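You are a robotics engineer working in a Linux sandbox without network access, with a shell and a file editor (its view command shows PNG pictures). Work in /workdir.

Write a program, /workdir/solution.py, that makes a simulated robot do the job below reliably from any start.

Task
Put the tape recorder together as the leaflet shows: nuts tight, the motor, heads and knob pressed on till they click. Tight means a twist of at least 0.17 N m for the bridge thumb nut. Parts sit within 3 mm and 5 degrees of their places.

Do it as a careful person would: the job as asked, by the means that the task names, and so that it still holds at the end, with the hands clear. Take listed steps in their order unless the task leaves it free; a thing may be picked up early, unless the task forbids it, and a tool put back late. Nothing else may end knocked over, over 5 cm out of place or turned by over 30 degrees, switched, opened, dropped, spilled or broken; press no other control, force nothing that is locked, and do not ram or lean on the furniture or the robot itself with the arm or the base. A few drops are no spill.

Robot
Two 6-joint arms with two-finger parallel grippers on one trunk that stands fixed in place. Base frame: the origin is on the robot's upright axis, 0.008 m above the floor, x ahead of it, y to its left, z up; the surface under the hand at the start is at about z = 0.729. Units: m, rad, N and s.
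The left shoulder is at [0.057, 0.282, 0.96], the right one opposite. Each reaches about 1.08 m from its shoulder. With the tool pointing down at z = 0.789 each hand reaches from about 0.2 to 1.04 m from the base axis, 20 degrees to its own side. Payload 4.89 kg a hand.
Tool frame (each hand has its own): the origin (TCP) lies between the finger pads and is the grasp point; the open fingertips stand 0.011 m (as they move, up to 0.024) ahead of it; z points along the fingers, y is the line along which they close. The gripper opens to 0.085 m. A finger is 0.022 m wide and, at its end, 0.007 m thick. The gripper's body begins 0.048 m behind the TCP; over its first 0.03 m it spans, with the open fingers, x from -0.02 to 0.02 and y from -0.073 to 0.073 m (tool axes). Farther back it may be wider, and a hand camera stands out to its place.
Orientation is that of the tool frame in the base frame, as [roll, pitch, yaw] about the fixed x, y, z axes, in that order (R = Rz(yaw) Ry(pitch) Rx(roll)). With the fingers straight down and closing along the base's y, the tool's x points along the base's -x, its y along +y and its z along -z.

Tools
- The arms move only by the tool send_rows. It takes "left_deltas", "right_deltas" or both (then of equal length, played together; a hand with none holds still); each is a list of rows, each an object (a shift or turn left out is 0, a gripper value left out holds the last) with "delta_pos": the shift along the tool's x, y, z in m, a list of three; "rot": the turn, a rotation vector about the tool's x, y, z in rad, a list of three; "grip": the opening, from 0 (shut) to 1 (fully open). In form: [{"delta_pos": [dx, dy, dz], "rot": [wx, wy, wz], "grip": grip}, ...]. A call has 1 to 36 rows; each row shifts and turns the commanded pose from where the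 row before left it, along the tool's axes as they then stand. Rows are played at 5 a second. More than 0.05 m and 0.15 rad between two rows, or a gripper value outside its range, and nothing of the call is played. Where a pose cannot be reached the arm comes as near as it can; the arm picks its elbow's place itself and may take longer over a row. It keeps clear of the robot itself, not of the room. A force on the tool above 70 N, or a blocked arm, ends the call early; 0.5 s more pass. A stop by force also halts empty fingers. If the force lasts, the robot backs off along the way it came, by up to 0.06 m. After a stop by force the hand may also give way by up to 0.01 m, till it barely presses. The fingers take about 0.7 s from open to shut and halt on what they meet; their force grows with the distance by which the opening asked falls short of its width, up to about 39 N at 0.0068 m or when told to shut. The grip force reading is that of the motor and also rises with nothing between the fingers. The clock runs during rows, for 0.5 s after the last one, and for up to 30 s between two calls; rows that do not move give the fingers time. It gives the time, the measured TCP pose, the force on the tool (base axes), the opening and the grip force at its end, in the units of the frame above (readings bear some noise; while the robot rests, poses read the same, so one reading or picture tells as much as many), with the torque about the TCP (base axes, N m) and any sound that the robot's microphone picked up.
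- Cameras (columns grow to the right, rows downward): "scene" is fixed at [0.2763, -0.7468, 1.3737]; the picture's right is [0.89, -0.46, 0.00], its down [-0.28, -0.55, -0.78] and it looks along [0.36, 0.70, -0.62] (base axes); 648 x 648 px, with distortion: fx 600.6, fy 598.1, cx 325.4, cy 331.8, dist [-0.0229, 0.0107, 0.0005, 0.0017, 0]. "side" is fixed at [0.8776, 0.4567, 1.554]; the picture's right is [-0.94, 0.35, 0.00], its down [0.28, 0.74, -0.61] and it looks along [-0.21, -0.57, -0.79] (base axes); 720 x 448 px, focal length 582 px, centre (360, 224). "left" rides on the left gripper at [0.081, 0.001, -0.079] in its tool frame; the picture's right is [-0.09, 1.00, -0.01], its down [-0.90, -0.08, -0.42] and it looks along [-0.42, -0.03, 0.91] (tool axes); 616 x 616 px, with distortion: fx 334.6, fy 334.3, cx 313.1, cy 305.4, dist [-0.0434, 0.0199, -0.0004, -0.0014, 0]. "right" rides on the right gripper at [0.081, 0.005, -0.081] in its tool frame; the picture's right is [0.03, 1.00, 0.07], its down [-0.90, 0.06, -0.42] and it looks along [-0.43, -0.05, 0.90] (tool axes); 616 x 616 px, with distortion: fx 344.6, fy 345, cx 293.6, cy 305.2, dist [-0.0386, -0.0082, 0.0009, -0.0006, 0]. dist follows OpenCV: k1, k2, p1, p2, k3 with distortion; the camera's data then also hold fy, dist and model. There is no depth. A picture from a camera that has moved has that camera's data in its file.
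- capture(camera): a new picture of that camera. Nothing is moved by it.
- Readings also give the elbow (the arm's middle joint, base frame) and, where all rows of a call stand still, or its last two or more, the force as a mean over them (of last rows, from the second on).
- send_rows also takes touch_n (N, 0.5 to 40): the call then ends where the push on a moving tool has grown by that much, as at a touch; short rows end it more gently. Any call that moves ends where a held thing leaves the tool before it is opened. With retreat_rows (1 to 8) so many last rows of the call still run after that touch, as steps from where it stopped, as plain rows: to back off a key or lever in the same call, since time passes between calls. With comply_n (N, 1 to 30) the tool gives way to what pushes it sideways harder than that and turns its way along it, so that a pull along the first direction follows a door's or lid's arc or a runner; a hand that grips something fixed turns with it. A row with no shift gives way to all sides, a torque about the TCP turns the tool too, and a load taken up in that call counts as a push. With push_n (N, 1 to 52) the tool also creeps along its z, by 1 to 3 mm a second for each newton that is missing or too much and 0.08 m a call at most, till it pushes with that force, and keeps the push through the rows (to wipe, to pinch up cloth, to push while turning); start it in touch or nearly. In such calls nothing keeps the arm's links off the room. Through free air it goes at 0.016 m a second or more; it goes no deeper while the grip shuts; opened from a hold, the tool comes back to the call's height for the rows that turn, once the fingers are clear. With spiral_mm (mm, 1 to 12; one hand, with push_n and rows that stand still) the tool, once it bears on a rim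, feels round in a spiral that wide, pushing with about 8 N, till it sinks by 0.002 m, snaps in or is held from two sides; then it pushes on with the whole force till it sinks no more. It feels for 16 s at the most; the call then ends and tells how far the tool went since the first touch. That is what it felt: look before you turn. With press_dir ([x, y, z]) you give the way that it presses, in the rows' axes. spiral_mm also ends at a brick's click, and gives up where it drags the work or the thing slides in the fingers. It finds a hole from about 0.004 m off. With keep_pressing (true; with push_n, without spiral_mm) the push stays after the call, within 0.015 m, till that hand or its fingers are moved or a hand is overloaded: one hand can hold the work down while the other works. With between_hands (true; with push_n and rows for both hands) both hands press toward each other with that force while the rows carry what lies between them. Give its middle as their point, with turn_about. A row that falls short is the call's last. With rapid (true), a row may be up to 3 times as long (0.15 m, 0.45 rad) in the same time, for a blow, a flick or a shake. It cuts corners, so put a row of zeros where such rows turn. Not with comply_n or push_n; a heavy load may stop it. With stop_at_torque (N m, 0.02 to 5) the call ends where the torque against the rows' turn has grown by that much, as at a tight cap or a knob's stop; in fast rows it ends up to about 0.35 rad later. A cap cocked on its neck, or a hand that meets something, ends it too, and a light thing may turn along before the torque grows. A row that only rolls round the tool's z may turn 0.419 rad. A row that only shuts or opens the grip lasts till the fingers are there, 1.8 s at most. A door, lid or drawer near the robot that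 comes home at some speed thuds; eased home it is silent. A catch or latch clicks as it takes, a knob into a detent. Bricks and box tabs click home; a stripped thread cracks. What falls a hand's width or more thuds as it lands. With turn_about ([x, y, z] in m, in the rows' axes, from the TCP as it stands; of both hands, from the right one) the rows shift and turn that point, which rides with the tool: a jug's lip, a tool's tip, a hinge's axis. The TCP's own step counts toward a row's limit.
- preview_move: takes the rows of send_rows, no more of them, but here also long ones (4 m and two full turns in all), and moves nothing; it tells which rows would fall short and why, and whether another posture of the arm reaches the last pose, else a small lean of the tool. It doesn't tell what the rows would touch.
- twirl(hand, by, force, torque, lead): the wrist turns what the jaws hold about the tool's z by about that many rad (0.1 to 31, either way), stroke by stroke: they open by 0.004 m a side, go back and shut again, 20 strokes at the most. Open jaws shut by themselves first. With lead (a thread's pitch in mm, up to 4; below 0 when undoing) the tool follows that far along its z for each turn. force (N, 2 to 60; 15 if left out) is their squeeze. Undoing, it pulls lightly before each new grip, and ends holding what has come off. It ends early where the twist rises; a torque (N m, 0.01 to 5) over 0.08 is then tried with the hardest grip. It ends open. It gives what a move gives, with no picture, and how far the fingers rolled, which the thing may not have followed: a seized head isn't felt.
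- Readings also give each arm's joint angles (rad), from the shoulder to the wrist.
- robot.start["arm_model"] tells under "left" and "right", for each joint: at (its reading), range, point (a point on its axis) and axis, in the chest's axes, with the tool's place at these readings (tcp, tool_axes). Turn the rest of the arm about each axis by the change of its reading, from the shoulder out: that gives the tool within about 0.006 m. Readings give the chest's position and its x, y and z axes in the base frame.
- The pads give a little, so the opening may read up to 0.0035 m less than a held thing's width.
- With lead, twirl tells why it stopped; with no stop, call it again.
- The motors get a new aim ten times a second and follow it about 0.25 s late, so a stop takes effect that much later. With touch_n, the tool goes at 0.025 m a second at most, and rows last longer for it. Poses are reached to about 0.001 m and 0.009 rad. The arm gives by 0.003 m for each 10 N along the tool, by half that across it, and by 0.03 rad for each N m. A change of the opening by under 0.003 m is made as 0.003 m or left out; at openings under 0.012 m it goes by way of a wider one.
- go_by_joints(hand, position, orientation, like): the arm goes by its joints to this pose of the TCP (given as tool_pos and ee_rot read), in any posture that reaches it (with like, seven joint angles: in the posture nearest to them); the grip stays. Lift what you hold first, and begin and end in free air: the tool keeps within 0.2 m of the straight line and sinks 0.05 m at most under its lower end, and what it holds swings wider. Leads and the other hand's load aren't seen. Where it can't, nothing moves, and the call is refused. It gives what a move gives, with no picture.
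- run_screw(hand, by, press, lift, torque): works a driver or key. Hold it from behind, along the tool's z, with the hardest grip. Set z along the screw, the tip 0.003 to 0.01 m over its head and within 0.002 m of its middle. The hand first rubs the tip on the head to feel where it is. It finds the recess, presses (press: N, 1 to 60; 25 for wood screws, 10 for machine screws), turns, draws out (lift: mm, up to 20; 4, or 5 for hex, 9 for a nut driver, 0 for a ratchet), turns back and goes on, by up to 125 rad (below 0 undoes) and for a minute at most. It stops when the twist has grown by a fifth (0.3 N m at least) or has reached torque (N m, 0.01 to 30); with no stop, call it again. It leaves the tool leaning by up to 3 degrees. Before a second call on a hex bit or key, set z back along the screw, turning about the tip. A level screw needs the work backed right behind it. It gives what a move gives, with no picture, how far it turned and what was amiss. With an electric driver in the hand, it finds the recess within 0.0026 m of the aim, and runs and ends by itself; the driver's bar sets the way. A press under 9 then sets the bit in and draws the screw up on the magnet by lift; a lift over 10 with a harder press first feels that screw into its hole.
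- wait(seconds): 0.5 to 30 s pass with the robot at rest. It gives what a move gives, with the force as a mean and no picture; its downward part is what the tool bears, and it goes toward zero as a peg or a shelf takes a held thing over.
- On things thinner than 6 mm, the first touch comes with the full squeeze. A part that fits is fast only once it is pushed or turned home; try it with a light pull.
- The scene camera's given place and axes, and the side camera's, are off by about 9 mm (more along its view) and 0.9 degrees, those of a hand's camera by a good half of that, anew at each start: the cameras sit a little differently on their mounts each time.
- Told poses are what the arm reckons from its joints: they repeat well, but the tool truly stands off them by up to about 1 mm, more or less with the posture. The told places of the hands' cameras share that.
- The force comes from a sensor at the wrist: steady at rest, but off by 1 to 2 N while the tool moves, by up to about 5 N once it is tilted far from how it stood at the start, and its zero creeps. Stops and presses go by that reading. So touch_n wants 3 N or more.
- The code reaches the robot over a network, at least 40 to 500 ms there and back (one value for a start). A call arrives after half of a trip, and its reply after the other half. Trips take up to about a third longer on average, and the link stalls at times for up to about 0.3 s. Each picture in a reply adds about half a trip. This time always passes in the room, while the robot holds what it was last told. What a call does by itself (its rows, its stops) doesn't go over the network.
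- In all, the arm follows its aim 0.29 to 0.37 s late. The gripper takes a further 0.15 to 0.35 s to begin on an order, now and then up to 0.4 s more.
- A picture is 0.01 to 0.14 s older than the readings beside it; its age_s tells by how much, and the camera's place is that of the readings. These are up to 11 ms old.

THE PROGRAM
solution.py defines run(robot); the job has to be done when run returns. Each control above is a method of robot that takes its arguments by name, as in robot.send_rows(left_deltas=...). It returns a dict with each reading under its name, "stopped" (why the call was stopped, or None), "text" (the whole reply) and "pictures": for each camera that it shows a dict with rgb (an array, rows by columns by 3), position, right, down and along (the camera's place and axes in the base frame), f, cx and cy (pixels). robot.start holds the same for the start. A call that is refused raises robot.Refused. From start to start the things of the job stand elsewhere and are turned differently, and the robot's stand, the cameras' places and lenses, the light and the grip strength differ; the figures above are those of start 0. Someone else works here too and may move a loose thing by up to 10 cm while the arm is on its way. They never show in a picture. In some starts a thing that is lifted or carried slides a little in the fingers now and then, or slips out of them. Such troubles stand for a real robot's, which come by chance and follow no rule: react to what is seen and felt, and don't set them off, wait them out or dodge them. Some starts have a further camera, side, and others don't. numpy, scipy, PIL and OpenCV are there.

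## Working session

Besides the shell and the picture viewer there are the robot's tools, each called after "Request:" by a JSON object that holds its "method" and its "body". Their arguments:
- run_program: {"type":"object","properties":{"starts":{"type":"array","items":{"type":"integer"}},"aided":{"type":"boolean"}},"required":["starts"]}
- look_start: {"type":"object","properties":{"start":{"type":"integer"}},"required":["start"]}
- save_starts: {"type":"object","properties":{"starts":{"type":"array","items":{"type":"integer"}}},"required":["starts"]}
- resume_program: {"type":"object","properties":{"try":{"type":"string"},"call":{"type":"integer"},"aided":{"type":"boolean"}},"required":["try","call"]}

Start 0 reads:
time: 0.0
left_tool_pos: [0.6284, 0.2741, 0.9827]
left_ee_rot: [3.141, 0.0, 3.14]
left_ft_force: [0.0, 0.0, 0.0]
left_wrist_torque: [0.0, 0.0, 0.0]
left_finger_gap: 0.0851
left_finger_force: 0.1
left_joint angles: [0.021, 0.255, 0.0, 1.698, 1.955, 1.571, 0.019]
left_elbow: [0.1681, 0.4111, 1.3712]
right_tool_pos: [0.6539, -0.2898, 1.0065]
right_ee_rot: [-3.141, -0.001, 3.14]
right_ft_force: [0.0, 0.0, 0.0]
right_wrist_torque: [0.0, 0.0, 0.0]
right_finger_gap: 0.0851
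right_finger_force: 0.1
right_joint angles: [-0.005, 0.286, 0.0, 1.595, 1.88, 1.571, -0.005]
right_elbow: [0.1802, -0.4141, 1.368]
chest position: [-0.0002, -0.0002, 0.9601]
chest axes: [[1.0, -0.0005, 0.0], [0.0005, 1.0, 0.0], [0.0, 0.0, 1.0]]
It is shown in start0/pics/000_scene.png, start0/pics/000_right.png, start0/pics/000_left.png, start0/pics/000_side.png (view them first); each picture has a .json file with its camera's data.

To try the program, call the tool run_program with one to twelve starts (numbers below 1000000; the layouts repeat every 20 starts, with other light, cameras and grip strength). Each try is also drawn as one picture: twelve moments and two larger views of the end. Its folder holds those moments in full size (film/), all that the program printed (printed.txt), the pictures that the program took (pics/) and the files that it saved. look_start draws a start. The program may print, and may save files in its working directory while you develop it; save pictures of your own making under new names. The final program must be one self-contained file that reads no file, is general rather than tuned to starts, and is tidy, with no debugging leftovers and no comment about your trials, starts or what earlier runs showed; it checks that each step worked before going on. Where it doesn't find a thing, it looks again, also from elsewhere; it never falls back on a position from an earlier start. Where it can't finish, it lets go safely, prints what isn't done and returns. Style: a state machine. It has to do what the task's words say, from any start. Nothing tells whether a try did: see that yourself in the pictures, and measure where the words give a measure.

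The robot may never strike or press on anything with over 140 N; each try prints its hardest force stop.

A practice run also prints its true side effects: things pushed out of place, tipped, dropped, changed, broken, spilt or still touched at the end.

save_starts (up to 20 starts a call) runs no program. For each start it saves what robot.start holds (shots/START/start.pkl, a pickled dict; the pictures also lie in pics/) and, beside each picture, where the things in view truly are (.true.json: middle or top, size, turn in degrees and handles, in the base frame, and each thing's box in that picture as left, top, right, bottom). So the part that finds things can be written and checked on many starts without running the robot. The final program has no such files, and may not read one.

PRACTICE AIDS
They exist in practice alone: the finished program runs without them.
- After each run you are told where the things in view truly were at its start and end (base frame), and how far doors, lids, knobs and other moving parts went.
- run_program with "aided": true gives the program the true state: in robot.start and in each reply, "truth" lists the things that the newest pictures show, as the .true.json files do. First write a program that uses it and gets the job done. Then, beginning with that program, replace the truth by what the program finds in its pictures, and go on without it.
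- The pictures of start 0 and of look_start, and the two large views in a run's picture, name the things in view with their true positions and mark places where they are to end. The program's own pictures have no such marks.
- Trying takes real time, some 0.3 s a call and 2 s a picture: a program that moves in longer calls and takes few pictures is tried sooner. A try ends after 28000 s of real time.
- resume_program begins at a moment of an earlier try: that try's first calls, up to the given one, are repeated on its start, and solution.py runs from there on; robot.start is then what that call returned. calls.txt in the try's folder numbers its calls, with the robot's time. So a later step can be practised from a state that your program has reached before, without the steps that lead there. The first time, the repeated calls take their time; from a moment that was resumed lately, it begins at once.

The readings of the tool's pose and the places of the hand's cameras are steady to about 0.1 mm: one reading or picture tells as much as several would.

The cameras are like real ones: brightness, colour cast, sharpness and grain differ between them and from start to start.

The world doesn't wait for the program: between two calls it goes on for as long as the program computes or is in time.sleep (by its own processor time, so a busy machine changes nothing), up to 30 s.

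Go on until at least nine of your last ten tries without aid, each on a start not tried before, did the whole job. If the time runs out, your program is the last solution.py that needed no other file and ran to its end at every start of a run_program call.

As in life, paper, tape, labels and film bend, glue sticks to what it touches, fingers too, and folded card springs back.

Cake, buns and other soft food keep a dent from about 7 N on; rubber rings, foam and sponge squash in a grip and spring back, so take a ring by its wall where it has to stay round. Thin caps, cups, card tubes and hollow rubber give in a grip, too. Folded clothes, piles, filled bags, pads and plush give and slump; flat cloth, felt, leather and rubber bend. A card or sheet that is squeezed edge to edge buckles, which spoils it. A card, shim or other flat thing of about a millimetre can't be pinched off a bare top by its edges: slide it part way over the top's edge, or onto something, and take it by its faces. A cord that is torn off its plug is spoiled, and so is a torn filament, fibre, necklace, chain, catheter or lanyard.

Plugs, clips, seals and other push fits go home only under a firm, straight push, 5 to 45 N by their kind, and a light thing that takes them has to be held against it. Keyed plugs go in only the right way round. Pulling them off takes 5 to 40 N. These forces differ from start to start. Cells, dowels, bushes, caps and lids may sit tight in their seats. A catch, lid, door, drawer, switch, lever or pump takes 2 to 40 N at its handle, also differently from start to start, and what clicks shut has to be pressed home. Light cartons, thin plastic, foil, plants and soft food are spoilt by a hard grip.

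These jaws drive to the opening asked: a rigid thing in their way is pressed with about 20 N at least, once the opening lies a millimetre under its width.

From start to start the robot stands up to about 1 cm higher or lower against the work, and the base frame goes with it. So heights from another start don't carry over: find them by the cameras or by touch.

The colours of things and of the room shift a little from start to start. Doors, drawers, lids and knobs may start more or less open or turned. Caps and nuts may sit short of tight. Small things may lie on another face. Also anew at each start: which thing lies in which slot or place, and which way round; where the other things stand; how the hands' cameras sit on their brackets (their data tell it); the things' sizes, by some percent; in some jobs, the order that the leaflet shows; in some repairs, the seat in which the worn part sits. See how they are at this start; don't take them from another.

```bash
cd /workdir && ls -laR . | head -50 && cat start0/pics/*.json | head -150; nproc; python3 -c "import cv2, numpy, scipy; print(cv2.__version__, numpy.__version__, scipy.__version__)"
```

```text
.:
total 16
drwxr-xr-x  4 agent agent 4096 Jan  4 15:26 .
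drwxr-xr-x 22 root  root  4096 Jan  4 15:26 ..
drwxr-xr-x  2 agent agent 4096 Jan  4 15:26 pics
drwxr-xr-x  3 agent agent 4096 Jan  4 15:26 start0

./pics:
total 8
drwxr-xr-x 2 agent agent 4096 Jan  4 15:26 .
drwxr-xr-x 4 agent agent 4096 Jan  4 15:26 ..

./start0:
total 12
drwxr-xr-x 3 agent agent 4096 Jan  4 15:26 .
drwxr-xr-x 4 agent agent 4096 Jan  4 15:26 ..
drwxr-xr-x 2 agent agent 4096 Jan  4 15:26 pics

./start0/pics:
total 2176
drwxr-xr-x 2 agent agent   4096 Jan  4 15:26 .
drwxr-xr-x 3 agent agent   4096 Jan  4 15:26 ..
-rw-r--r-- 1 agent agent    277 Jan  1  1970 000_left.json
-rw-r--r-- 1 agent agent 516860 Jan  1  1970 000_left.png
-rw-r--r-- 1 agent agent    281 Jan  1  1970 000_right.json
-rw-r--r-- 1 agent agent 468597 Jan  1  1970 000_right.png
-rw-r--r-- 1 agent agent    275 Jan  1  1970 000_scene.json
-rw-r--r-- 1 agent agent 671536 Jan  1  1970 000_scene.png
-rw-r--r-- 1 agent agent    197 Jan  1  1970 000_side.json
-rw-r--r-- 1 agent agent 540077 Jan  1  1970 000_side.png
{"position": [0.5474, 0.277, 1.0611], "right": [0.0883, 0.996, 0.0075], "down": [0.9015, -0.0831, 0.4247], "along": [0.4237, -0.0307, -0.9053], "f": 334.6, "cx": 313.1, "cy": 305.4, "fy": 334.3, "dist": [-0.0434, 0.0199, -0.0004, -0.0014, 0], "model": "radial", "age_s": 0.018}{"position": [0.5732, -0.2863, 1.0866], "right": [-0.0315, 0.9973, -0.0666], "down": [0.9034, 0.0569, 0.4251], "along": [0.4277, -0.0468, -0.9027], "f": 344.6, "cx": 293.6, "cy": 305.2, "fy": 345.0, "dist": [-0.0386, -0.0082, 0.0009, -0.0006, 0], "model": "radial", "age_s": 0.019}{"position": [0.2763, -0.7468, 1.3737], "right": [0.889, -0.4579, 0.0], "down": [-0.2849, -0.5531, -0.7829], "along": [0.3585, 0.696, -0.6221], "f": 600.6, "cx": 325.4, "cy": 331.8, "fy": 598.1, "dist": [-0.0229, 0.0107, 0.0005, 0.0017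, 0], "model": "radial", "age_s": 0.049}{"position": [0.8776, 0.4567, 1.554], "right": [-0.9369, 0.3496, 0.0], "down": [0.2776, 0.7437, -0.6081], "along": [-0.2126, -0.5697, -0.7938], "f": 581.9, "cx": 360.0, "cy": 224.0, "age_s": 0.064}2
4.12.0 2.3.5 1.16.1
```

View /workdir/start0/pics/000_scene.png

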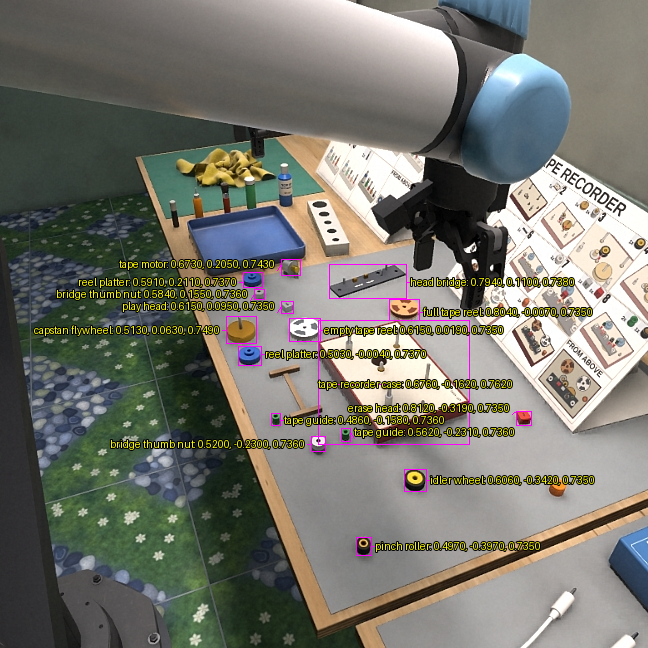

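View /workdir/start0/pics/000_right.png

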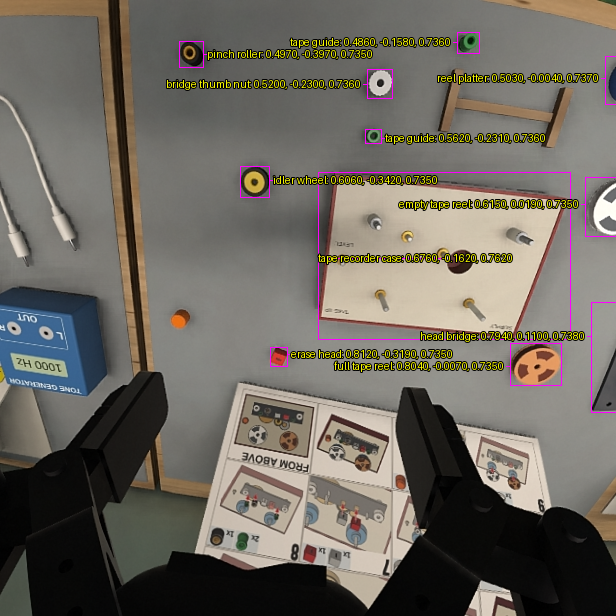

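View /workdir/start0/pics/000_left.png

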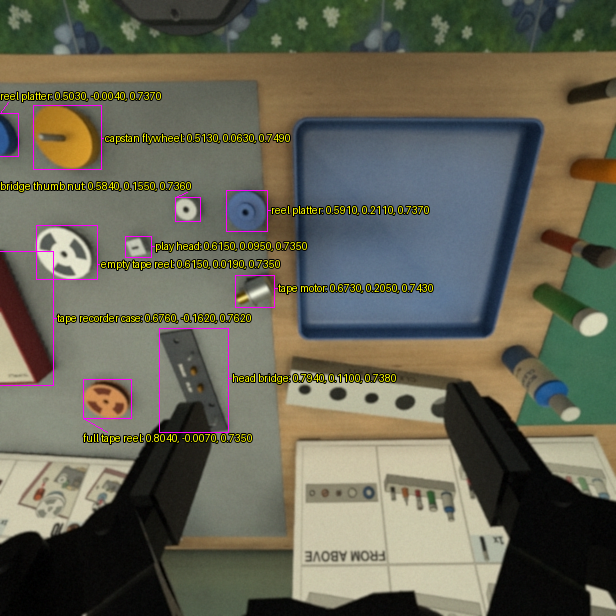

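View /workdir/start0/pics/000_side.png

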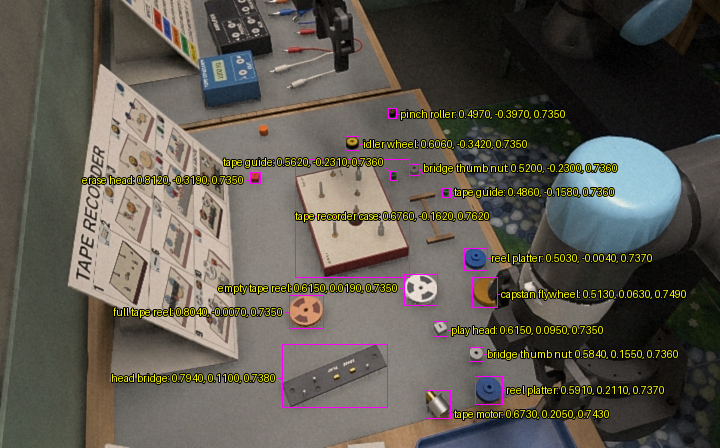

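Request:
{"method": "save_starts", "body": {"starts": [0,1,2,3,4,5,6,7,8,9,10,11,12,13,14,15,16,17,18,19]}}

```text
shots/0: start.pkl, pics/000_scene.true.json, pics/000_right.true.json, pics/000_left.true.json, pics/000_side.true.json
shots/1: start.pkl, pics/000_scene.true.json, pics/000_right.true.json, pics/000_left.true.json, pics/000_side.true.json
shots/2: start.pkl, pics/000_scene.true.json, pics/000_right.true.json, pics/000_left.true.json, pics/000_side.true.json
shots/3: start.pkl, pics/000_scene.true.json, pics/000_right.true.json, pics/000_left.true.json, pics/000_side.true.json
shots/4: start.pkl, pics/000_scene.true.json, pics/000_right.true.json, pics/000_left.true.json, pics/000_side.true.json
shots/5: start.pkl, pics/000_scene.true.json, pics/000_right.true.json, pics/000_left.true.json, pics/000_side.true.json
shots/6: start.pkl, pics/000_scene.true.json, pics/000_right.true.json, pics/000_left.true.json, pics/000_side.true.json
shots/7: start.pkl, pics/000_scene.true.json, pics/000_right.true.json, pics/000_left.true.json, pics/000_side.true.json
shots/8: start.pkl, pics/000_scene.true.json, pics/000_right.true.json, pics/000_left.true.json, pics/000_side.true.json
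shots/9: start.pkl, pics/000_scene.true.json, pics/000_right.true.json, pics/000_left.true.json, pics/000_side.true.json
shots/10: start.pkl, pics/000_scene.true.json, pics/000_right.true.json, pics/000_left.true.json, pics/000_side.true.json
shots/11: start.pkl, pics/000_scene.true.json, pics/000_right.true.json, pics/000_left.true.json, pics/000_side.true.json
shots/12: start.pkl, pics/000_scene.true.json, pics/000_right.true.json, pics/000_left.true.json, pics/000_side.true.json
shots/13: start.pkl, pics/000_scene.true.json, pics/000_right.true.json, pics/000_left.true.json, pics/000_side.true.json
shots/14: start.pkl, pics/000_scene.true.json, pics/000_right.true.json, pics/000_left.true.json, pics/000_side.true.json
shots/15: start.pkl, pics/000_scene.true.json, pics/000_right.true.json, pics/000_left.true.json, pics/000_side.true.json
shots/16: start.pkl, pics/000_scene.true.json, pics/000_right.true.json, pics/000_left.true.json, pics/000_side.true.json
shots/17: start.pkl, pics/000_scene.true.json, pics/000_right.true.json, pics/000_left.true.json, pics/000_side.true.json
shots/18: start.pkl, pics/000_scene.true.json, pics/000_right.true.json, pics/000_left.true.json, pics/000_side.true.json
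shots/19: start.pkl, pics/000_scene.true.json, pics/000_right.true.json, pics/000_left.true.json, pics/000_side.true.json
```

```bash
cd /workdir && ls -R shots | head -40; cat shots/0/pics/*scene*.true.json; free -g; pip list 2>/dev/null | head -60
```

```text
shots:
0
1
10
11
12
13
14
15
16
17
18
19
2
3
4
5
6
7
8
9

shots/0:
pics
start.pkl

shots/0/pics:
000_left.json
000_left.png
000_left.true.json
000_right.json
000_right.png
000_right.true.json
000_scene.json
000_scene.png
000_scene.true.json
000_side.json
000_side.png
000_side.true.json

{"time_s": 0.0, "things": [{"name": "tape recorder case", "centre": [0.676, -0.162, 0.762], "size": [0.214, 0.149, 0.067], "yaw": -93.0, "tilt": 0, "foot_top_z": [0.729, 0.796], "box": [318, 320, 469, 444]}, {"name": "capstan flywheel", "centre": [0.513, 0.063, 0.749], "size": [0.05, 0.05, 0.039], "yaw": -39.0, "tilt": 0, "foot_top_z": [0.729, 0.768], "box": [226, 316, 256, 343]}, {"name": "idler wheel", "centre": [0.606, -0.342, 0.735], "size": [0.028, 0.028, 0.011], "yaw": -169.0, "tilt": 0, "foot_top_z": [0.729, 0.74], "box": [404, 469, 426, 491]}, {"name": "reel platter", "centre": [0.591, 0.211, 0.737], "size": [0.037, 0.037, 0.017], "yaw": -2.0, "tilt": 0, "foot_top_z": [0.729, 0.746], "box": [243, 272, 262, 287]}, {"name": "reel platter", "centre": [0.503, -0.004, 0.737], "size": [0.037, 0.037, 0.017], "yaw": 64.0, "tilt": 0, "foot_top_z": [0.729, 0.746], "box": [238, 346, 261, 365]}, {"name": "head bridge", "centre": [0.794, 0.11, 0.738], "size": [0.155, 0.039, 0.018], "yaw": 4.0, "tilt": 0, "foot_top_z": [0.729, 0.748], "box": [329, 264, 406, 298]}, {"name": "pinch roller", "centre": [0.497, -0.397, 0.735], "size": [0.017, 0.017, 0.012], "yaw": -3.0, "tilt": 0, "foot_top_z": [0.729, 0.741], "box": [356, 537, 371, 555]},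 {"name": "tape guide", "centre": [0.486, -0.158, 0.736], "size": [0.012, 0.012, 0.013], "yaw": 28.0, "tilt": 0, "foot_top_z": [0.729, 0.742], "box": [271, 413, 280, 425]}, {"name": "tape guide", "centre": [0.562, -0.231, 0.736], "size": [0.012, 0.012, 0.013], "yaw": 146.0, "tilt": 0, "foot_top_z": [0.729, 0.742], "box": [341, 428, 350, 441]}, {"name": "full tape reel", "centre": [0.804, -0.007, 0.735], "size": [0.054, 0.054, 0.011], "yaw": -10.0, "tilt": 0, "foot_top_z": [0.729, 0.74], "box": [389, 299, 419, 320]}, {"name": "empty tape reel", "centre": [0.615, 0.019, 0.735], "size": [0.054, 0.054, 0.011], "yaw": 39.0, "tilt": 0, "foot_top_z": [0.729, 0.74], "box": [289, 318, 320, 341]}, {"name": "tape motor", "centre": [0.673, 0.205, 0.743], "size": [0.03, 0.03, 0.036], "yaw": 108.0, "tilt": 82, "foot_top_z": [0.726, 0.76], "box": [281, 259, 300, 275]}, {"name": "bridge thumb nut", "centre": [0.584, 0.155, 0.736], "size": [0.02, 0.02, 0.014], "yaw": -109.0, "tilt": 0, "foot_top_z": [0.729, 0.743], "box": [254, 289, 264, 299]}, {"name": "bridge thumb nut", "centre": [0.52, -0.23, 0.736], "size": [0.02, 0.02, 0.014], "yaw": 69.0, "tilt": 0, "foot_top_z": [0.729, 0.743], "box": [311, 436, 325, 451]}, {"name": "erase head", "centre": [0.812, -0.319, 0.735], "size": [0.016, 0.012, 0.016], "yaw": 160.0, "tilt": 90, "foot_top_z": [0.729, 0.741], "box": [516, 411, 531, 425]}, {"name": "play head", "centre": [0.615, 0.095, 0.735], "size": [0.016, 0.012, 0.016], "yaw": 7.0, "tilt": 90, "foot_top_z": [0.729, 0.741], "box": [281, 301, 293, 313]}]}               total        used        free      shared  buff/cache   available
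Mem:               3           0           3           0           0           3
Swap:              0           0           0
```

```bash
cd /workdir && python3 -c "
import pickle, json, glob
s=pickle.load(open('shots/0/start.pkl','rb'))
for k,v in s.items():
    if k=='pictures':
        for c,p in v.items():
            print(c,{a:(b if a!='rgb' else b.shape) for a,b in p.items()})
    else: print(k,v)
"; python3 -c "
import json,glob
for i in range(20):
    d={}
    for f in glob.glob(f'/workdir/shots/{i}/pics/*.true.json'):
        for t in json.load(open(f))['things']:
            d[(t['name'],tuple(t['centre']))]=t
    print('---',i,len(d))
    for k in sorted(d):
        t=d[k]
        if i<3 or t['tilt']!=0 or 'case' in k[0] or 'bridge'==k[0][-6:] or 'head' in k[0] or 'motor' in k[0] or 'knob' in k[0]: print(t['name'],t['centre'],t['size'],t['yaw'],t['tilt'],t['foot_top_z'], {a:b for a,b in t.items() if a not in ('name','centre','size','yaw','tilt','foot_top_z','box')})
"
```

```text
stopped None
text time: 0.0
left_tool_pos: [0.6284, 0.2741, 0.9827]
left_ee_rot: [3.141, 0.0, 3.14]
left_ft_force: [0.0, 0.0, 0.0]
left_wrist_torque: [0.0, 0.0, 0.0]
left_finger_gap: 0.0851
left_finger_force: 0.1
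left_joint angles: [0.021, 0.255, 0.0, 1.698, 1.955, 1.571, 0.019]
left_elbow: [0.1681, 0.4111, 1.3712]
right_tool_pos: [0.6539, -0.2898, 1.0065]
right_ee_rot: [-3.141, -0.001, 3.14]
right_ft_force: [0.0, 0.0, 0.0]
right_wrist_torque: [0.0, 0.0, 0.0]
right_finger_gap: 0.0851
right_finger_force: 0.1
right_joint angles: [-0.005, 0.286, 0.0, 1.595, 1.88, 1.571, -0.005]
right_elbow: [0.1802, -0.4141, 1.368]
chest position: [-0.0002, -0.0002, 0.9601]
chest axes: [[1.0, -0.0005, 0.0], [0.0005, 1.0, 0.0], [0.0, 0.0, 1.0]]
time 0.0
left_tool_pos [0.6284, 0.2741, 0.9827]
left_ee_rot [3.141, 0.0, 3.14]
left_ft_force [0.0, 0.0, 0.0]
left_wrist_torque [0.0, 0.0, 0.0]
left_finger_gap 0.0851
left_finger_force 0.1
left_joint angles [0.021, 0.255, 0.0, 1.698, 1.955, 1.571, 0.019]
left_elbow [0.1681, 0.4111, 1.3712]
right_tool_pos [0.6539, -0.2898, 1.0065]
right_ee_rot [-3.141, -0.001, 3.14]
right_ft_force [0.0, 0.0, 0.0]
right_wrist_torque [0.0, 0.0, 0.0]
right_finger_gap 0.0851
right_finger_force 0.1
right_joint angles [-0.005, 0.286, 0.0, 1.595, 1.88, 1.571, -0.005]
right_elbow [0.1802, -0.4141, 1.368]
chest position [-0.0002, -0.0002, 0.9601]
chest axes [[1.0, -0.0005, 0.0], [0.0005, 1.0, 0.0], [0.0, 0.0, 1.0]]
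scene {'position': array([ 0.2763, -0.7468,  1.3737]), 'right': array([ 0.889 , -0.4579,  0.    ]), 'down': array([-0.2849, -0.5531, -0.7829]), 'along': array([ 0.3585,  0.696 , -0.6221]), 'f': 600.6, 'cx': 325.4, 'cy': 331.8, 'fy': 598.1, 'dist': array([-0.0229,  0.0107,  0.0005,  0.0017,  0.    ]), 'model': 'radial', 'age_s': 0.049, 'rgb': (648, 648, 3)}
right {'position': array([ 0.5732, -0.2863,  1.0866]), 'right': array([-0.0315,  0.9973, -0.0666]), 'down': array([0.9034, 0.0569, 0.4251]), 'along': array([ 0.4277, -0.0468, -0.9027]), 'f': 344.6, 'cx': 293.6, 'cy': 305.2, 'fy': 345.0, 'dist': array([-0.0386, -0.0082,  0.0009, -0.0006,  0.    ]), 'model': 'radial', 'age_s': 0.019, 'rgb': (616, 616, 3)}
left {'position': array([0.5474, 0.277 , 1.0611]), 'right': array([0.0883, 0.996 , 0.0075]), 'down': array([ 0.9015, -0.0831,  0.4247]), 'along': array([ 0.4237, -0.0307, -0.9053]), 'f': 334.6, 'cx': 313.1, 'cy': 305.4, 'fy': 334.3, 'dist': array([-0.0434,  0.0199, -0.0004, -0.0014,  0.    ]), 'model': 'radial', 'age_s': 0.018, 'rgb': (616, 616, 3)}
side {'position': array([0.8776, 0.4567, 1.554 ]), 'right': array([-0.9369,  0.3496,  0.    ]), 'down': array([ 0.2776,  0.7437, -0.6081]), 'along': array([-0.2126, -0.5697, -0.7938]), 'f': 581.9, 'cx': 360.0, 'cy': 224.0, 'age_s': 0.064, 'rgb': (448, 720, 3)}
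arm_model {'left': {'at': [0.02059, 0.25569, 0.0, 1.69873, 1.95512, 1.57115, 0.0199], 'range': [[-2.96706, 2.96706], [-1.65806, 1.95477], [0.0, 0.0], [0.03491, 2.86234], [-1.15192, 4.76475], [-2.96706, 2.96706], [-3.05433, 3.05433]], 'point': [[0.06, 0.42, 0.0], [0.0572, 0.282, 0.0], [0.0572, 0.282, 0.0], [0.1673, 0.4108, 0.4112], [0.5308, 0.4033, 0.2645], [0.5281, 0.2763, 0.2645], [0.6282, 0.2743, 0.1645]], 'axis': [[0.0, 0.0, -1.0], [0.0206, 0.9998, 0.0], [0.0, 0.0, 0.0], [0.0206, 0.9998, 0.0], [-0.0206, -0.9998, 0.0], [0.9998, -0.0206, 0.0007], [-0.0007, -0.0004, 1.0]], 'slides': [False, False, False, False, False, False, False], 'tcp': [0.6283, 0.2744, 0.0225], 'tool_axes': [[-1.0, 0.0006, -0.0007], [0.0006, 1.0, 0.0004], [0.0007, 0.0004, -1.0]]}, 'right': {'at': [-0.00611, 0.28571, 0.0, 1.59453, 1.88059, 1.57062, -0.00524], 'range': [[-2.96706, 2.96706], [-1.65806, 1.95477], [0.0, 0.0], [0.03491, 2.86234], [-1.15192, 4.76475], [-2.96706, 2.96706], [-3.05433, 3.05433]], 'point': [[0.06, -0.42, 0.0], [0.0608, -0.282, 0.0], [0.0608, -0.282, 0.0], [0.1798, -0.4137, 0.4078], [0.5532, -0.416, 0.2884], [0.5539, -0.289, 0.2884], [0.654, -0.2896, 0.1885]], 'axis': [[0.0, 0.0, 1.0], [0.0061, 1.0, 0.0], [0.0, 0.0, 0.0], [0.0061, 1.0, 0.0], [-0.0061, -1.0, 0.0], [-1.0, 0.0061, -0.0004], [0.0004, 0.0002, -1.0]], 'slides': [False, False, False, False, False, False, False], 'tcp': [0.654, -0.2895, 0.0464], 'tool_axes': [[-1.0, 0.0008, -0.0004], [0.0008, 1.0, 0.0002], [0.0004, 0.0002, -1.0]]}}
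--- 0 16
bridge thumb nut [0.52, -0.23, 0.736] [0.02, 0.02, 0.014] 69.0 0 [0.729, 0.743] {}
bridge thumb nut [0.584, 0.155, 0.736] [0.02, 0.02, 0.014] -109.0 0 [0.729, 0.743] {}
capstan flywheel [0.513, 0.063, 0.749] [0.05, 0.05, 0.039] -39.0 0 [0.729, 0.768] {}
empty tape reel [0.615, 0.019, 0.735] [0.054, 0.054, 0.011] 39.0 0 [0.729, 0.74] {}
erase head [0.812, -0.319, 0.735] [0.016, 0.012, 0.016] 160.0 90 [0.729, 0.741] {}
full tape reel [0.804, -0.007, 0.735] [0.054, 0.054, 0.011] -10.0 0 [0.729, 0.74] {}
head bridge [0.794, 0.11, 0.738] [0.155, 0.039, 0.018] 4.0 0 [0.729, 0.748] {}
idler wheel [0.606, -0.342, 0.735] [0.028, 0.028, 0.011] -169.0 0 [0.729, 0.74] {}
pinch roller [0.497, -0.397, 0.735] [0.017, 0.017, 0.012] -3.0 0 [0.729, 0.741] {}
play head [0.615, 0.095, 0.735] [0.016, 0.012, 0.016] 7.0 90 [0.729, 0.741] {}
reel platter [0.503, -0.004, 0.737] [0.037, 0.037, 0.017] 64.0 0 [0.729, 0.746] {}
reel platter [0.591, 0.211, 0.737] [0.037, 0.037, 0.017] -2.0 0 [0.729, 0.746] {}
tape guide [0.486, -0.158, 0.736] [0.012, 0.012, 0.013] 28.0 0 [0.729, 0.742] {}
tape guide [0.562, -0.231, 0.736] [0.012, 0.012, 0.013] 146.0 0 [0.729, 0.742] {}
tape motor [0.673, 0.205, 0.743] [0.03, 0.03, 0.036] 108.0 82 [0.726, 0.76] {}
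tape recorder case [0.676, -0.162, 0.762] [0.214, 0.149, 0.067] -93.0 0 [0.729, 0.796] {}
--- 1 16
bridge thumb nut [0.49, 0.328, 0.75] [0.021, 0.021, 0.015] 95.0 0 [0.743, 0.757] {}
bridge thumb nut [0.707, -0.003, 0.75] [0.021, 0.021, 0.015] 81.0 0 [0.743, 0.757] {}
capstan flywheel [0.724, 0.495, 0.763] [0.052, 0.052, 0.041] 103.0 0 [0.743, 0.784] {}
empty tape reel [0.811, -0.031, 0.749] [0.056, 0.056, 0.012] 127.0 0 [0.743, 0.755] {}
erase head [0.398, 0.266, 0.749] [0.016, 0.013, 0.016] 177.0 90 [0.743, 0.756] {}
full tape reel [0.599, -0.117, 0.749] [0.056, 0.056, 0.012] 10.0 0 [0.743, 0.755] {}
head bridge [0.482, 0.148, 0.762] [0.163, 0.041, 0.019] -76.0 0 [0.752, 0.771] {}
idler wheel [0.5, -0.103, 0.749] [0.029, 0.029, 0.012] -115.0 0 [0.743, 0.755] {}
pinch roller [0.453, 0.016, 0.749] [0.018, 0.018, 0.013] -81.0 0 [0.743, 0.756] {}
play head [0.754, 0.042, 0.749] [0.016, 0.013, 0.016] -178.0 90 [0.743, 0.756] {}
reel platter [0.509, 0.018, 0.752] [0.039, 0.039, 0.017] 124.0 0 [0.743, 0.76] {}
reel platter [0.636, 0.387, 0.752] [0.039, 0.039, 0.017] 92.0 0 [0.743, 0.76] {}
tape guide [0.579, 0.358, 0.75] [0.013, 0.013, 0.014] 102.0 0 [0.743, 0.756] {}
tape guide [0.786, 0.066, 0.75] [0.013, 0.013, 0.014] 140.0 0 [0.743, 0.756] {}
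tape motor [0.636, 0.447, 0.758] [0.031, 0.031, 0.038] 46.0 82 [0.74, 0.776] {}
tape recorder case [0.636, 0.173, 0.778] [0.225, 0.156, 0.07] -77.0 0 [0.743, 0.813] {}
--- 2 16
bridge thumb nut [0.458, -0.025, 0.746] [0.021, 0.021, 0.014] -31.0 0 [0.739, 0.753] {}
bridge thumb nut [0.667, -0.094, 0.746] [0.021, 0.021, 0.014] -37.0 0 [0.739, 0.753] {}
capstan flywheel [0.727, 0.399, 0.759] [0.052, 0.052, 0.04] 121.0 0 [0.739, 0.779] {}
empty tape reel [0.789, -0.081, 0.745] [0.056, 0.056, 0.012] 62.0 0 [0.739, 0.75] {}
erase head [0.514, -0.207, 0.745] [0.016, 0.013, 0.016] 147.0 90 [0.739, 0.751] {}
full tape reel [0.812, 0.063, 0.745] [0.056, 0.056, 0.012] 0.0 0 [0.739, 0.75] {}
head bridge [0.508, 0.011, 0.758] [0.162, 0.04, 0.019] -74.0 0 [0.748, 0.767] {}
idler wheel [0.636, -0.242, 0.745] [0.029, 0.029, 0.012] -154.0 0 [0.739, 0.75] {}
pinch roller [0.634, 0.254, 0.745] [0.018, 0.018, 0.013] 23.0 0 [0.739, 0.751] {}
play head [0.725, -0.234, 0.745] [0.016, 0.013, 0.016] 4.0 90 [0.739, 0.751] {}
reel platter [0.518, -0.117, 0.748] [0.038, 0.038, 0.017] 172.0 0 [0.739, 0.756] {}
reel platter [0.657, 0.375, 0.748] [0.038, 0.038, 0.017] -166.0 0 [0.739, 0.756] {}
tape guide [0.604, -0.27, 0.746] [0.013, 0.013, 0.013] 166.0 0 [0.739, 0.752] {}
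tape guide [0.611, 0.309, 0.746] [0.013, 0.013, 0.013] -52.0 0 [0.739, 0.752] {}
tape motor [0.726, 0.311, 0.754] [0.031, 0.031, 0.038] 40.0 82 [0.736, 0.772] {}
tape recorder case [0.653, 0.117, 0.774] [0.223, 0.155, 0.069] -75.0 0 [0.739, 0.808] {}
--- 3 16
erase head [0.592, -0.005, 0.745] [0.018, 0.014, 0.018] -131.0 90 [0.738, 0.752] {}
head bridge [0.513, -0.097, 0.749] [0.175, 0.044, 0.021] -71.0 0 [0.738, 0.759] {}
play head [0.504, 0.221, 0.745] [0.018, 0.014, 0.018] -30.0 90 [0.738, 0.752] {}
tape motor [0.555, 0.35, 0.754] [0.033, 0.033, 0.041] -108.0 82 [0.735, 0.773] {}
tape recorder case [0.718, 0.128, 0.776] [0.242, 0.168, 0.075] -87.0 0 [0.738, 0.813] {}
--- 4 16
erase head [0.599, -0.128, 0.753] [0.018, 0.014, 0.018] -104.0 90 [0.746, 0.76] {}
head bridge [0.548, 0.066, 0.766] [0.178, 0.045, 0.021] -82.0 0 [0.755, 0.776] {}
play head [0.563, 0.403, 0.753] [0.018, 0.014, 0.018] 59.0 90 [0.746, 0.76] {}
tape motor [0.622, 0.28, 0.762] [0.034, 0.034, 0.041] 46.0 82 [0.743, 0.782] {}
tape recorder case [0.743, 0.084, 0.784] [0.246, 0.171, 0.076] -103.0 0 [0.746, 0.823] {}
--- 5 16
erase head [0.589, -0.292, 0.738] [0.016, 0.012, 0.016] 32.0 90 [0.732, 0.744] {}
head bridge [0.622, 0.02, 0.747] [0.156, 0.039, 0.019] -89.0 4 [0.732, 0.761] {}
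play head [0.637, 0.219, 0.738] [0.016, 0.012, 0.016] 23.0 90 [0.732, 0.744] {}
tape motor [0.758, 0.133, 0.746] [0.03, 0.03, 0.036] -96.0 82 [0.729, 0.763] {}
tape recorder case [0.819, -0.041, 0.765] [0.215, 0.149, 0.067] -97.0 0 [0.732, 0.799] {}
--- 6 16
erase head [0.575, 0.502, 0.743] [0.017, 0.013, 0.017] 52.0 90 [0.737, 0.75] {}
head bridge [0.57, 0.185, 0.756] [0.165, 0.041, 0.02] -79.0 0 [0.746, 0.765] {}
play head [0.677, 0.503, 0.743] [0.017, 0.013, 0.017] 141.0 90 [0.737, 0.75] {}
tape motor [0.523, 0.307, 0.752] [0.031, 0.031, 0.038] -125.0 82 [0.734, 0.77] {}
tape recorder case [0.759, 0.235, 0.772] [0.227, 0.158, 0.071] -71.0 0 [0.737, 0.807] {}
--- 7 16
erase head [0.854, -0.092, 0.747] [0.017, 0.013, 0.017] -85.0 90 [0.74, 0.753] {}
head bridge [0.619, 0.007, 0.759] [0.17, 0.042, 0.02] 103.0 20 [0.74, 0.777] {}
play head [0.676, -0.293, 0.747] [0.017, 0.013, 0.017] 137.0 90 [0.74, 0.753] {}
tape motor [0.894, 0.236, 0.756] [0.032, 0.032, 0.039] -165.0 82 [0.737, 0.774] {}
tape recorder case [0.771, 0.051, 0.777] [0.234, 0.163, 0.073] -60.0 0 [0.74, 0.813] {}
--- 8 16
erase head [0.721, 0.074, 0.751] [0.016, 0.012, 0.016] -143.0 90 [0.745, 0.757] {}
head bridge [0.491, -0.095, 0.764] [0.161, 0.04, 0.019] -76.0 0 [0.754, 0.773] {}
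play head [0.795, -0.268, 0.751] [0.016, 0.012, 0.016] 94.0 90 [0.745, 0.757] {}
tape motor [0.685, 0.25, 0.76] [0.031, 0.031, 0.037] 49.0 82 [0.742, 0.778] {}
tape recorder case [0.679, -0.028, 0.78] [0.223, 0.155, 0.069] 173.0 0 [0.745, 0.814] {}
--- 9 16
erase head [0.696, -0.426, 0.735] [0.016, 0.012, 0.016] 153.0 90 [0.729, 0.741] {}
head bridge [0.622, -0.039, 0.744] [0.158, 0.04, 0.019] -91.0 4 [0.729, 0.76] {}
play head [0.714, -0.304, 0.735] [0.016, 0.012, 0.016] 66.0 90 [0.729, 0.741] {}
tape motor [0.544, -0.018, 0.743] [0.03, 0.03, 0.037] 142.0 82 [0.726, 0.761] {}
tape recorder case [0.746, -0.083, 0.763] [0.219, 0.152, 0.068] -92.0 0 [0.729, 0.797] {}
--- 10 16
erase head [0.498, -0.38, 0.734] [0.017, 0.013, 0.017] -83.0 90 [0.728, 0.74] {}
head bridge [0.553, -0.161, 0.746] [0.167, 0.042, 0.02] -98.0 0 [0.737, 0.756] {}
play head [0.593, -0.472, 0.734] [0.017, 0.013, 0.017] 162.0 90 [0.728, 0.74] {}
tape motor [0.799, -0.015, 0.743] [0.032, 0.032, 0.039] -127.0 82 [0.724, 0.761] {}
tape recorder case [0.732, -0.189, 0.763] [0.231, 0.16, 0.072] -101.0 0 [0.727, 0.799] {}
--- 11 16
erase head [0.578, -0.204, 0.746] [0.017, 0.013, 0.017] -98.0 90 [0.739, 0.753] {}
head bridge [0.534, 0.015, 0.757] [0.169, 0.042, 0.02] 62.0 5 [0.739, 0.775] {}
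play head [0.784, -0.119, 0.746] [0.017, 0.013, 0.017] -118.0 90 [0.739, 0.753] {}
tape motor [0.778, 0.169, 0.755] [0.032, 0.032, 0.039] -6.0 82 [0.736, 0.774] {}
tape recorder case [0.668, -0.081, 0.776] [0.233, 0.162, 0.072] -115.0 0 [0.739, 0.812] {}
--- 12 16
bridge thumb nut [0.479, 0.043, 0.747] [0.023, 0.023, 0.015] -19.0 10 [0.737, 0.757] {}
erase head [0.868, -0.2, 0.747] [0.017, 0.013, 0.017] -64.0 90 [0.74, 0.754] {}
head bridge [0.573, -0.039, 0.76] [0.173, 0.043, 0.021] 90.0 0 [0.749, 0.77] {}
play head [0.834, -0.06, 0.747] [0.017, 0.013, 0.017] 85.0 90 [0.74, 0.754] {}
tape motor [0.867, 0.299, 0.756] [0.033, 0.033, 0.04] 23.0 82 [0.737, 0.775] {}
tape recorder case [0.715, -0.001, 0.777] [0.238, 0.165, 0.074] -99.0 0 [0.74, 0.814] {}
--- 13 16
erase head [0.834, 0.286, 0.743] [0.017, 0.013, 0.017] 112.0 90 [0.736, 0.749] {}
head bridge [0.523, -0.037, 0.751] [0.166, 0.041, 0.02] -107.0 4 [0.736, 0.767] {}
play head [0.547, 0.139, 0.743] [0.017, 0.013, 0.017] 6.0 90 [0.736, 0.749] {}
tape motor [0.573, 0.262, 0.752] [0.032, 0.032, 0.038] 85.0 82 [0.733, 0.77] {}
tape recorder case [0.735, -0.07, 0.772] [0.229, 0.159, 0.071] -173.0 0 [0.736, 0.807] {}
--- 14 16
erase head [0.805, 0.087, 0.739] [0.017, 0.013, 0.017] 168.0 90 [0.732, 0.745] {}
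head bridge [0.673, -0.083, 0.751] [0.166, 0.042, 0.02] -109.0 0 [0.741, 0.761] {}
play head [0.688, 0.235, 0.739] [0.017, 0.013, 0.017] 31.0 90 [0.732, 0.745] {}
tape motor [0.704, 0.08, 0.747] [0.032, 0.032, 0.039] -149.0 82 [0.729, 0.766] {}
tape recorder case [0.843, -0.082, 0.768] [0.23, 0.159, 0.071] -21.0 0 [0.732, 0.804] {}
--- 15 16
erase head [0.648, -0.134, 0.739] [0.017, 0.013, 0.017] 22.0 90 [0.732, 0.746] {}
head bridge [0.555, -0.077, 0.747] [0.173, 0.043, 0.021] 95.0 3 [0.732, 0.763] {}
play head [0.864, -0.232, 0.739] [0.017, 0.013, 0.017] 50.0 90 [0.732, 0.746] {}
tape motor [0.708, 0.3, 0.748] [0.033, 0.033, 0.04] 52.0 82 [0.729, 0.767] {}
tape recorder case [0.712, 0.053, 0.769] [0.238, 0.166, 0.074] -87.0 0 [0.732, 0.806] {}
--- 16 16
erase head [0.69, 0.198, 0.741] [0.016, 0.012, 0.016] -97.0 90 [0.735, 0.747] {}
head bridge [0.561, -0.084, 0.752] [0.161, 0.04, 0.019] 122.0 6 [0.735, 0.769] {}
play head [0.81, -0.244, 0.741] [0.016, 0.012, 0.016] 57.0 90 [0.735, 0.747] {}
tape motor [0.569, 0.058, 0.749] [0.031, 0.031, 0.037] -98.0 82 [0.732, 0.767] {}
tape recorder case [0.779, -0.058, 0.769] [0.223, 0.155, 0.069] -85.0 0 [0.735, 0.804] {}
--- 17 16
erase head [0.448, -0.043, 0.753] [0.018, 0.014, 0.018] -1.0 90 [0.746, 0.76] {}
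head bridge [0.507, 0.049, 0.766] [0.18, 0.045, 0.021] 88.0 0 [0.755, 0.777] {}
play head [0.551, 0.197, 0.753] [0.018, 0.014, 0.018] -50.0 90 [0.746, 0.76] {}
tape motor [0.628, 0.305, 0.763] [0.034, 0.034, 0.042] 48.0 82 [0.743, 0.783] {}
tape recorder case [0.663, 0.036, 0.785] [0.248, 0.172, 0.077] -86.0 0 [0.746, 0.824] {}
--- 18 16
erase head [0.824, -0.224, 0.743] [0.016, 0.012, 0.016] -29.0 90 [0.737, 0.749] {}
head bridge [0.571, -0.099, 0.755] [0.156, 0.039, 0.019] -105.0 0 [0.746, 0.765] {}
play head [0.883, 0.181, 0.743] [0.016, 0.012, 0.016] 25.0 90 [0.737, 0.749] {}
tape motor [0.695, 0.133, 0.751] [0.03, 0.03, 0.036] -22.0 82 [0.734, 0.768] {}
tape recorder case [0.73, -0.068, 0.77] [0.215, 0.149, 0.067] -114.0 0 [0.737, 0.804] {}
--- 19 16
erase head [0.5, 0.007, 0.744] [0.017, 0.013, 0.017] -95.0 90 [0.738, 0.751] {}
head bridge [0.45, 0.138, 0.756] [0.173, 0.043, 0.021] -51.0 9 [0.736, 0.776] {}
play head [0.612, -0.093, 0.744] [0.017, 0.013, 0.017] 20.0 90 [0.738, 0.751] {}
tape motor [0.596, 0.323, 0.754] [0.033, 0.033, 0.04] -136.0 82 [0.735, 0.773] {}
tape recorder case [0.638, 0.137, 0.775] [0.238, 0.165, 0.074] -85.0 0 [0.738, 0.812] {}
```

View /workdir/shots/0/pics/000_right.png

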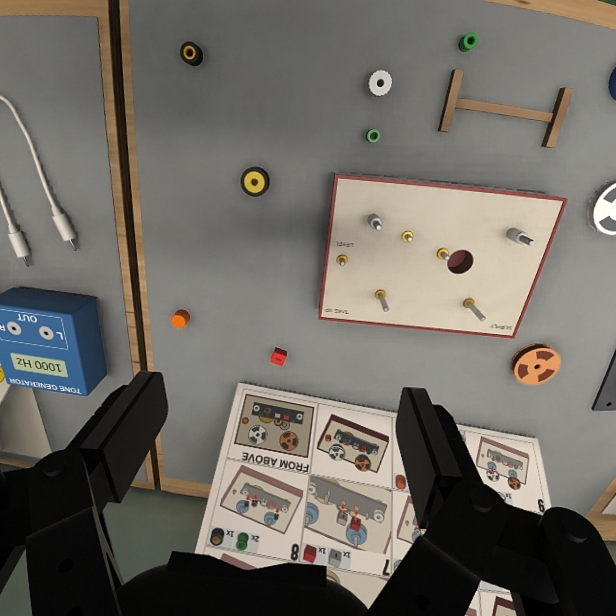

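```bash
cd /workdir && mkdir -p v && python3 -c "
import cv2, numpy as np,os
for k in range(5):
    ims=[cv2.imread(f'shots/{i}/pics/000_scene.png') for i in range(4*k,4*k+4)]
    print([im.shape for im in ims], [cv2.imread(f'shots/{i}/pics/000_left.png').shape for i in range(4*k,4*k+4)], [cv2.imread(f'shots/{i}/pics/000_side.png').shape for i in range(4*k,4*k+4)])
    ims=[cv2.resize(im,(648,648)) for im in ims]
    cv2.imwrite(f'v/scenes{k}.png',np.vstack([np.hstack(ims[:2]),np.hstack(ims[2:])]))
"; for i in 1 2 3 4 5; do cat shots/$i/pics/000_left.json; echo; cat shots/$i/pics/000_scene.json; echo; done; python3 -m pip list 2>/dev/null; which gcc g++ cc clang; python3 --version; python3 -c "help('modules')" 2>/dev/null | tail -90
```

```text
[(648, 648, 3), (648, 648, 3), (648, 648, 3), (648, 648, 3)] [(616, 616, 3), (616, 616, 3), (616, 616, 3), (616, 616, 3)] [(448, 720, 3), (448, 720, 3), (448, 720, 3), (448, 720, 3)]
[(648, 648, 3), (648, 648, 3), (648, 648, 3), (648, 648, 3)] [(616, 616, 3), (616, 616, 3), (616, 616, 3), (616, 616, 3)] [(448, 720, 3), (448, 720, 3), (448, 720, 3), (448, 720, 3)]
[(648, 648, 3), (648, 648, 3), (648, 648, 3), (648, 648, 3)] [(616, 616, 3), (616, 616, 3), (616, 616, 3), (616, 616, 3)] [(448, 720, 3), (448, 720, 3), (448, 720, 3), (448, 720, 3)]
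[(648, 648, 3), (648, 648, 3), (648, 648, 3), (648, 648, 3)] [(616, 616, 3), (616, 616, 3), (616, 616, 3), (616, 616, 3)] [(448, 720, 3), (448, 720, 3), (448, 720, 3), (448, 720, 3)]
[(648, 648, 3), (648, 648, 3), (648, 648, 3), (648, 648, 3)] [(616, 616, 3), (616, 616, 3), (616, 616, 3), (616, 616, 3)] [(448, 720, 3), (448, 720, 3), (448, 720, 3), (448, 720, 3)]
{"position": [0.5554, 0.3651, 1.1325], "right": [-0.0009, 0.9983, -0.0587], "down": [0.8767, 0.029, 0.4802], "along": [0.4811, -0.051, -0.8752], "f": 307.2, "cx": 304.8, "cy": 304.5, "fy": 307.4, "dist": [-0.0272, 0.003, 0.0004, -0.0016, 0], "model": "radial", "age_s": 0.032}
{"position": [0.9885, -0.1451, 1.6082], "right": [0.5585, 0.8295, 0.0], "down": [0.7218, -0.486, -0.4927], "along": [-0.4087, 0.2752, -0.8702], "f": 642.6, "cx": 314.1, "cy": 330.2, "fy": 642.0, "dist": [-0.065, 0.0013, 0.0019, 0.0005, 0], "model": "radial", "age_s": 0.022}
{"position": [0.5759, 0.3415, 1.176], "right": [-0.0454, 0.9979, -0.0453], "down": [0.9038, 0.0603, 0.4236], "along": [0.4254, -0.0217, -0.9047], "f": 325.2, "cx": 289.6, "cy": 313.6, "fy": 325.6, "dist": [-0.0191, 0.0105, 0.0007, -0.0005, 0], "model": "radial", "age_s": 0.054}
{"position": [0.0589, -0.5296, 1.3518], "right": [0.7508, -0.6605, 0.0], "down": [-0.3519, -0.4, -0.8463], "along": [0.559, 0.6354, -0.5327], "f": 690.8, "cx": 322.8, "cy": 318.9, "fy": 689.4, "dist": [-0.0313, 0.0061, -0.0005, -0.0002, 0], "model": "radial", "age_s": 0.068}
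{"position": [0.528, 0.4253, 1.1237], "right": [0.0945, 0.995, 0.0324], "down": [0.9074, -0.0994, 0.4083], "along": [0.4094, -0.0091, -0.9123], "f": 276.8, "cx": 303.6, "cy": 289.5, "fy": 276.9, "dist": [-0.0227, 0.0233, 0.0003, 0.0005, 0], "model": "radial", "age_s": 0.034}
{"position": [0.3328, -0.9677, 1.5928], "right": [0.9727, -0.2321, 0.0], "down": [-0.1362, -0.5706, -0.8099], "along": [0.188, 0.7878, -0.5866], "f": 833.2, "cx": 316.0, "cy": 325.7, "fy": 835.2, "dist": [-0.0379, 0.0118, -0.001, -0.0007, 0], "model": "radial", "age_s": 0.1}
{"position": [0.4593, 0.275, 1.0928], "right": [-0.0669, 0.9946, -0.0789], "down": [0.8907, 0.0951, 0.4444], "along": [0.4496, -0.0405, -0.8924], "f": 278.4, "cx": 310.1, "cy": 314.5, "fy": 278.9, "dist": [-0.0443, 0.0186, 0.0016, 0.0001, 0], "model": "radial", "age_s": 0.034}
{"position": [0.4487, -0.6101, 1.3507], "right": [0.9519, -0.3064, 0.0], "down": [-0.1825, -0.5669, -0.8033], "along": [0.2461, 0.7647, -0.5955], "f": 580.6, "cx": 325.9, "cy": 328.6, "fy": 581.2, "dist": [-0.0635, 0.0061, 0.0006, 0.0005, 0], "model": "radial", "age_s": 0.025}
{"position": [0.5349, 0.2758, 1.1436], "right": [-0.0396, 0.9991, -0.0104], "down": [0.9196, 0.0405, 0.3908], "along": [0.3908, 0.006, -0.9205], "f": 303.6, "cx": 308.6, "cy": 308.9, "fy": 303.2, "dist": [-0.0209, 0.0153, 0.0012, -0.0013, 0], "model": "radial", "age_s": 0.017}
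{"position": [0.6285, -0.7165, 1.4405], "right": [0.9613, -0.2757, 0.0], "down": [-0.1933, -0.6739, -0.7131], "along": [0.1966, 0.6854, -0.7011], "f": 660.6, "cx": 321.8, "cy": 327.7, "fy": 659.3, "dist": [-0.0465, 0.0131, 0.0006, -0.0002, 0], "model": "radial", "age_s": 0.049}
Python 3.13.15

Please wait a moment while I gather a list of all available modules...

OpenGL              _stat               fcntl               readline
PIL                 _statistics         filecmp             reprlib
__future__          _string             fileinput           resource
__hello__           _strptime           fnmatch             rlcompleter
__phello__          _struct             fractions           robot_link
_abc                _suggestions        fsspec              runpy
_aix_support        _symtable           ftplib              sched
_android_support    _sysconfig          functools           scipy
_apple_support      _sysconfigdata__linux_x86_64-linux-gnu gc                  secrets
_ast                _testbuffer         genericpath         select
_asyncio            _testcapi           getopt              selectors
_bisect             _testclinic         getpass             shelve
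_blake2             _testclinic_limited gettext             shlex
_bz2                _testexternalinspection glfw                shutil
_codecs             _testimportmultiple glob                signal
_codecs_cn          _testinternalcapi   graphlib            site
_codecs_hk          _testlimitedcapi    grp                 smtplib
_codecs_iso2022     _testmultiphase     gzip                socket
_codecs_jp          _testsinglephase    hashlib             socketserver
_codecs_kr          _thread             heapq               sqlite3
_codecs_tw          _threading_local    hmac                sre_compile
_collections        _tokenize           html                sre_constants
_collections_abc    _tracemalloc        http                sre_parse
_colorize           _typing             idlelib             ssl
_compat_pickle      _uuid               imaplib             stat
_compression        _warnings           importlib           statistics
_contextvars        _weakref            importlib_resources string
_csv                _weakrefset         inspect             stringprep
_ctypes             _xxtestfuzz         io                  struct
_ctypes_test        _zoneinfo           ipaddress           subprocess
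_curses             abc                 itertools           symtable
_curses_panel       absl                json                sys
_datetime           antigravity         keyword             sysconfig
_dbm                argparse            linecache           syslog
_decimal            array               locale              tabnanny
_elementtree        ast                 logging             tarfile
_functools          asyncio             lzma                tempfile
_gdbm               atexit              mailbox             termios
_hashlib            base64              marshal             test
_heapq              bdb                 math                textwrap
_imp                binascii            mimetypes           this
_interpchannels     bisect              mmap                threading
_interpqueues       builtins            modulefinder        time
_interpreters       bz2                 mujoco              timeit
_io                 cProfile            multiprocessing     tkinter
_ios_support        calendar            netrc               token
_json               cmath               ntpath              tokenize
_locale             cmd                 nturl2path          tomllib
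_lsprof             code                numbers             trace
_lzma               codecs              numpy               traceback
_markupbase         codeop              opcode              tracemalloc
_md5                collections         operator            tty
_multibytecodec     colorsys            optparse            turtle
_multiprocessing    compileall          os                  turtledemo
_opcode             concurrent          pathlib             types
_opcode_metadata    configparser        pdb                 typing
_operator           contextlib          pickle              typing_extensions
_osx_support        contextvars         pickletools         unicodedata
_pickle             copy                pkgutil             unittest
_posixshmem         copyreg             platform            urllib
_posixsubprocess    csv                 plistlib            uuid
_py_abc             ctypes              poplib              venv
_pydatetime         curses              posix               warnings
_pydecimal          cv2                 posixpath           wave
_pyio               dataclasses         pprint              weakref
_pylong             datetime            profile             webbrowser
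_pyrepl             dbm                 pstats              wsgiref
_queue              decimal             pty                 xml
_random             difflib             pwd                 xmlrpc
_sha1               dis                 py_compile          xxlimited
_sha2               doctest             pyclbr              xxlimited_35
_sha3               email               pydoc               xxsubtype
_signal             encodings           pydoc_data          zipapp
_sitebuiltins       ensurepip           pyexpat             zipfile
_socket             enum                queue               zipimport
_sqlite3            errno               quopri              zipp
_sre                etils               random              zlib
_ssl                faulthandler        re                  zoneinfo

Enter any module name to get more help.  Or, type "modules spam" to search
for modules whose name or summary contain the string "spam".
which: no gcc in (/usr/local/sbin:/usr/local/bin:/usr/sbin:/usr/bin:/sbin:/bin)
which: no g++ in (/usr/local/sbin:/usr/local/bin:/usr/sbin:/usr/bin:/sbin:/bin)
which: no cc in (/usr/local/sbin:/usr/local/bin:/usr/sbin:/usr/bin:/sbin:/bin)
which: no clang in (/usr/local/sbin:/usr/local/bin:/usr/sbin:/usr/bin:/sbin:/bin)
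```

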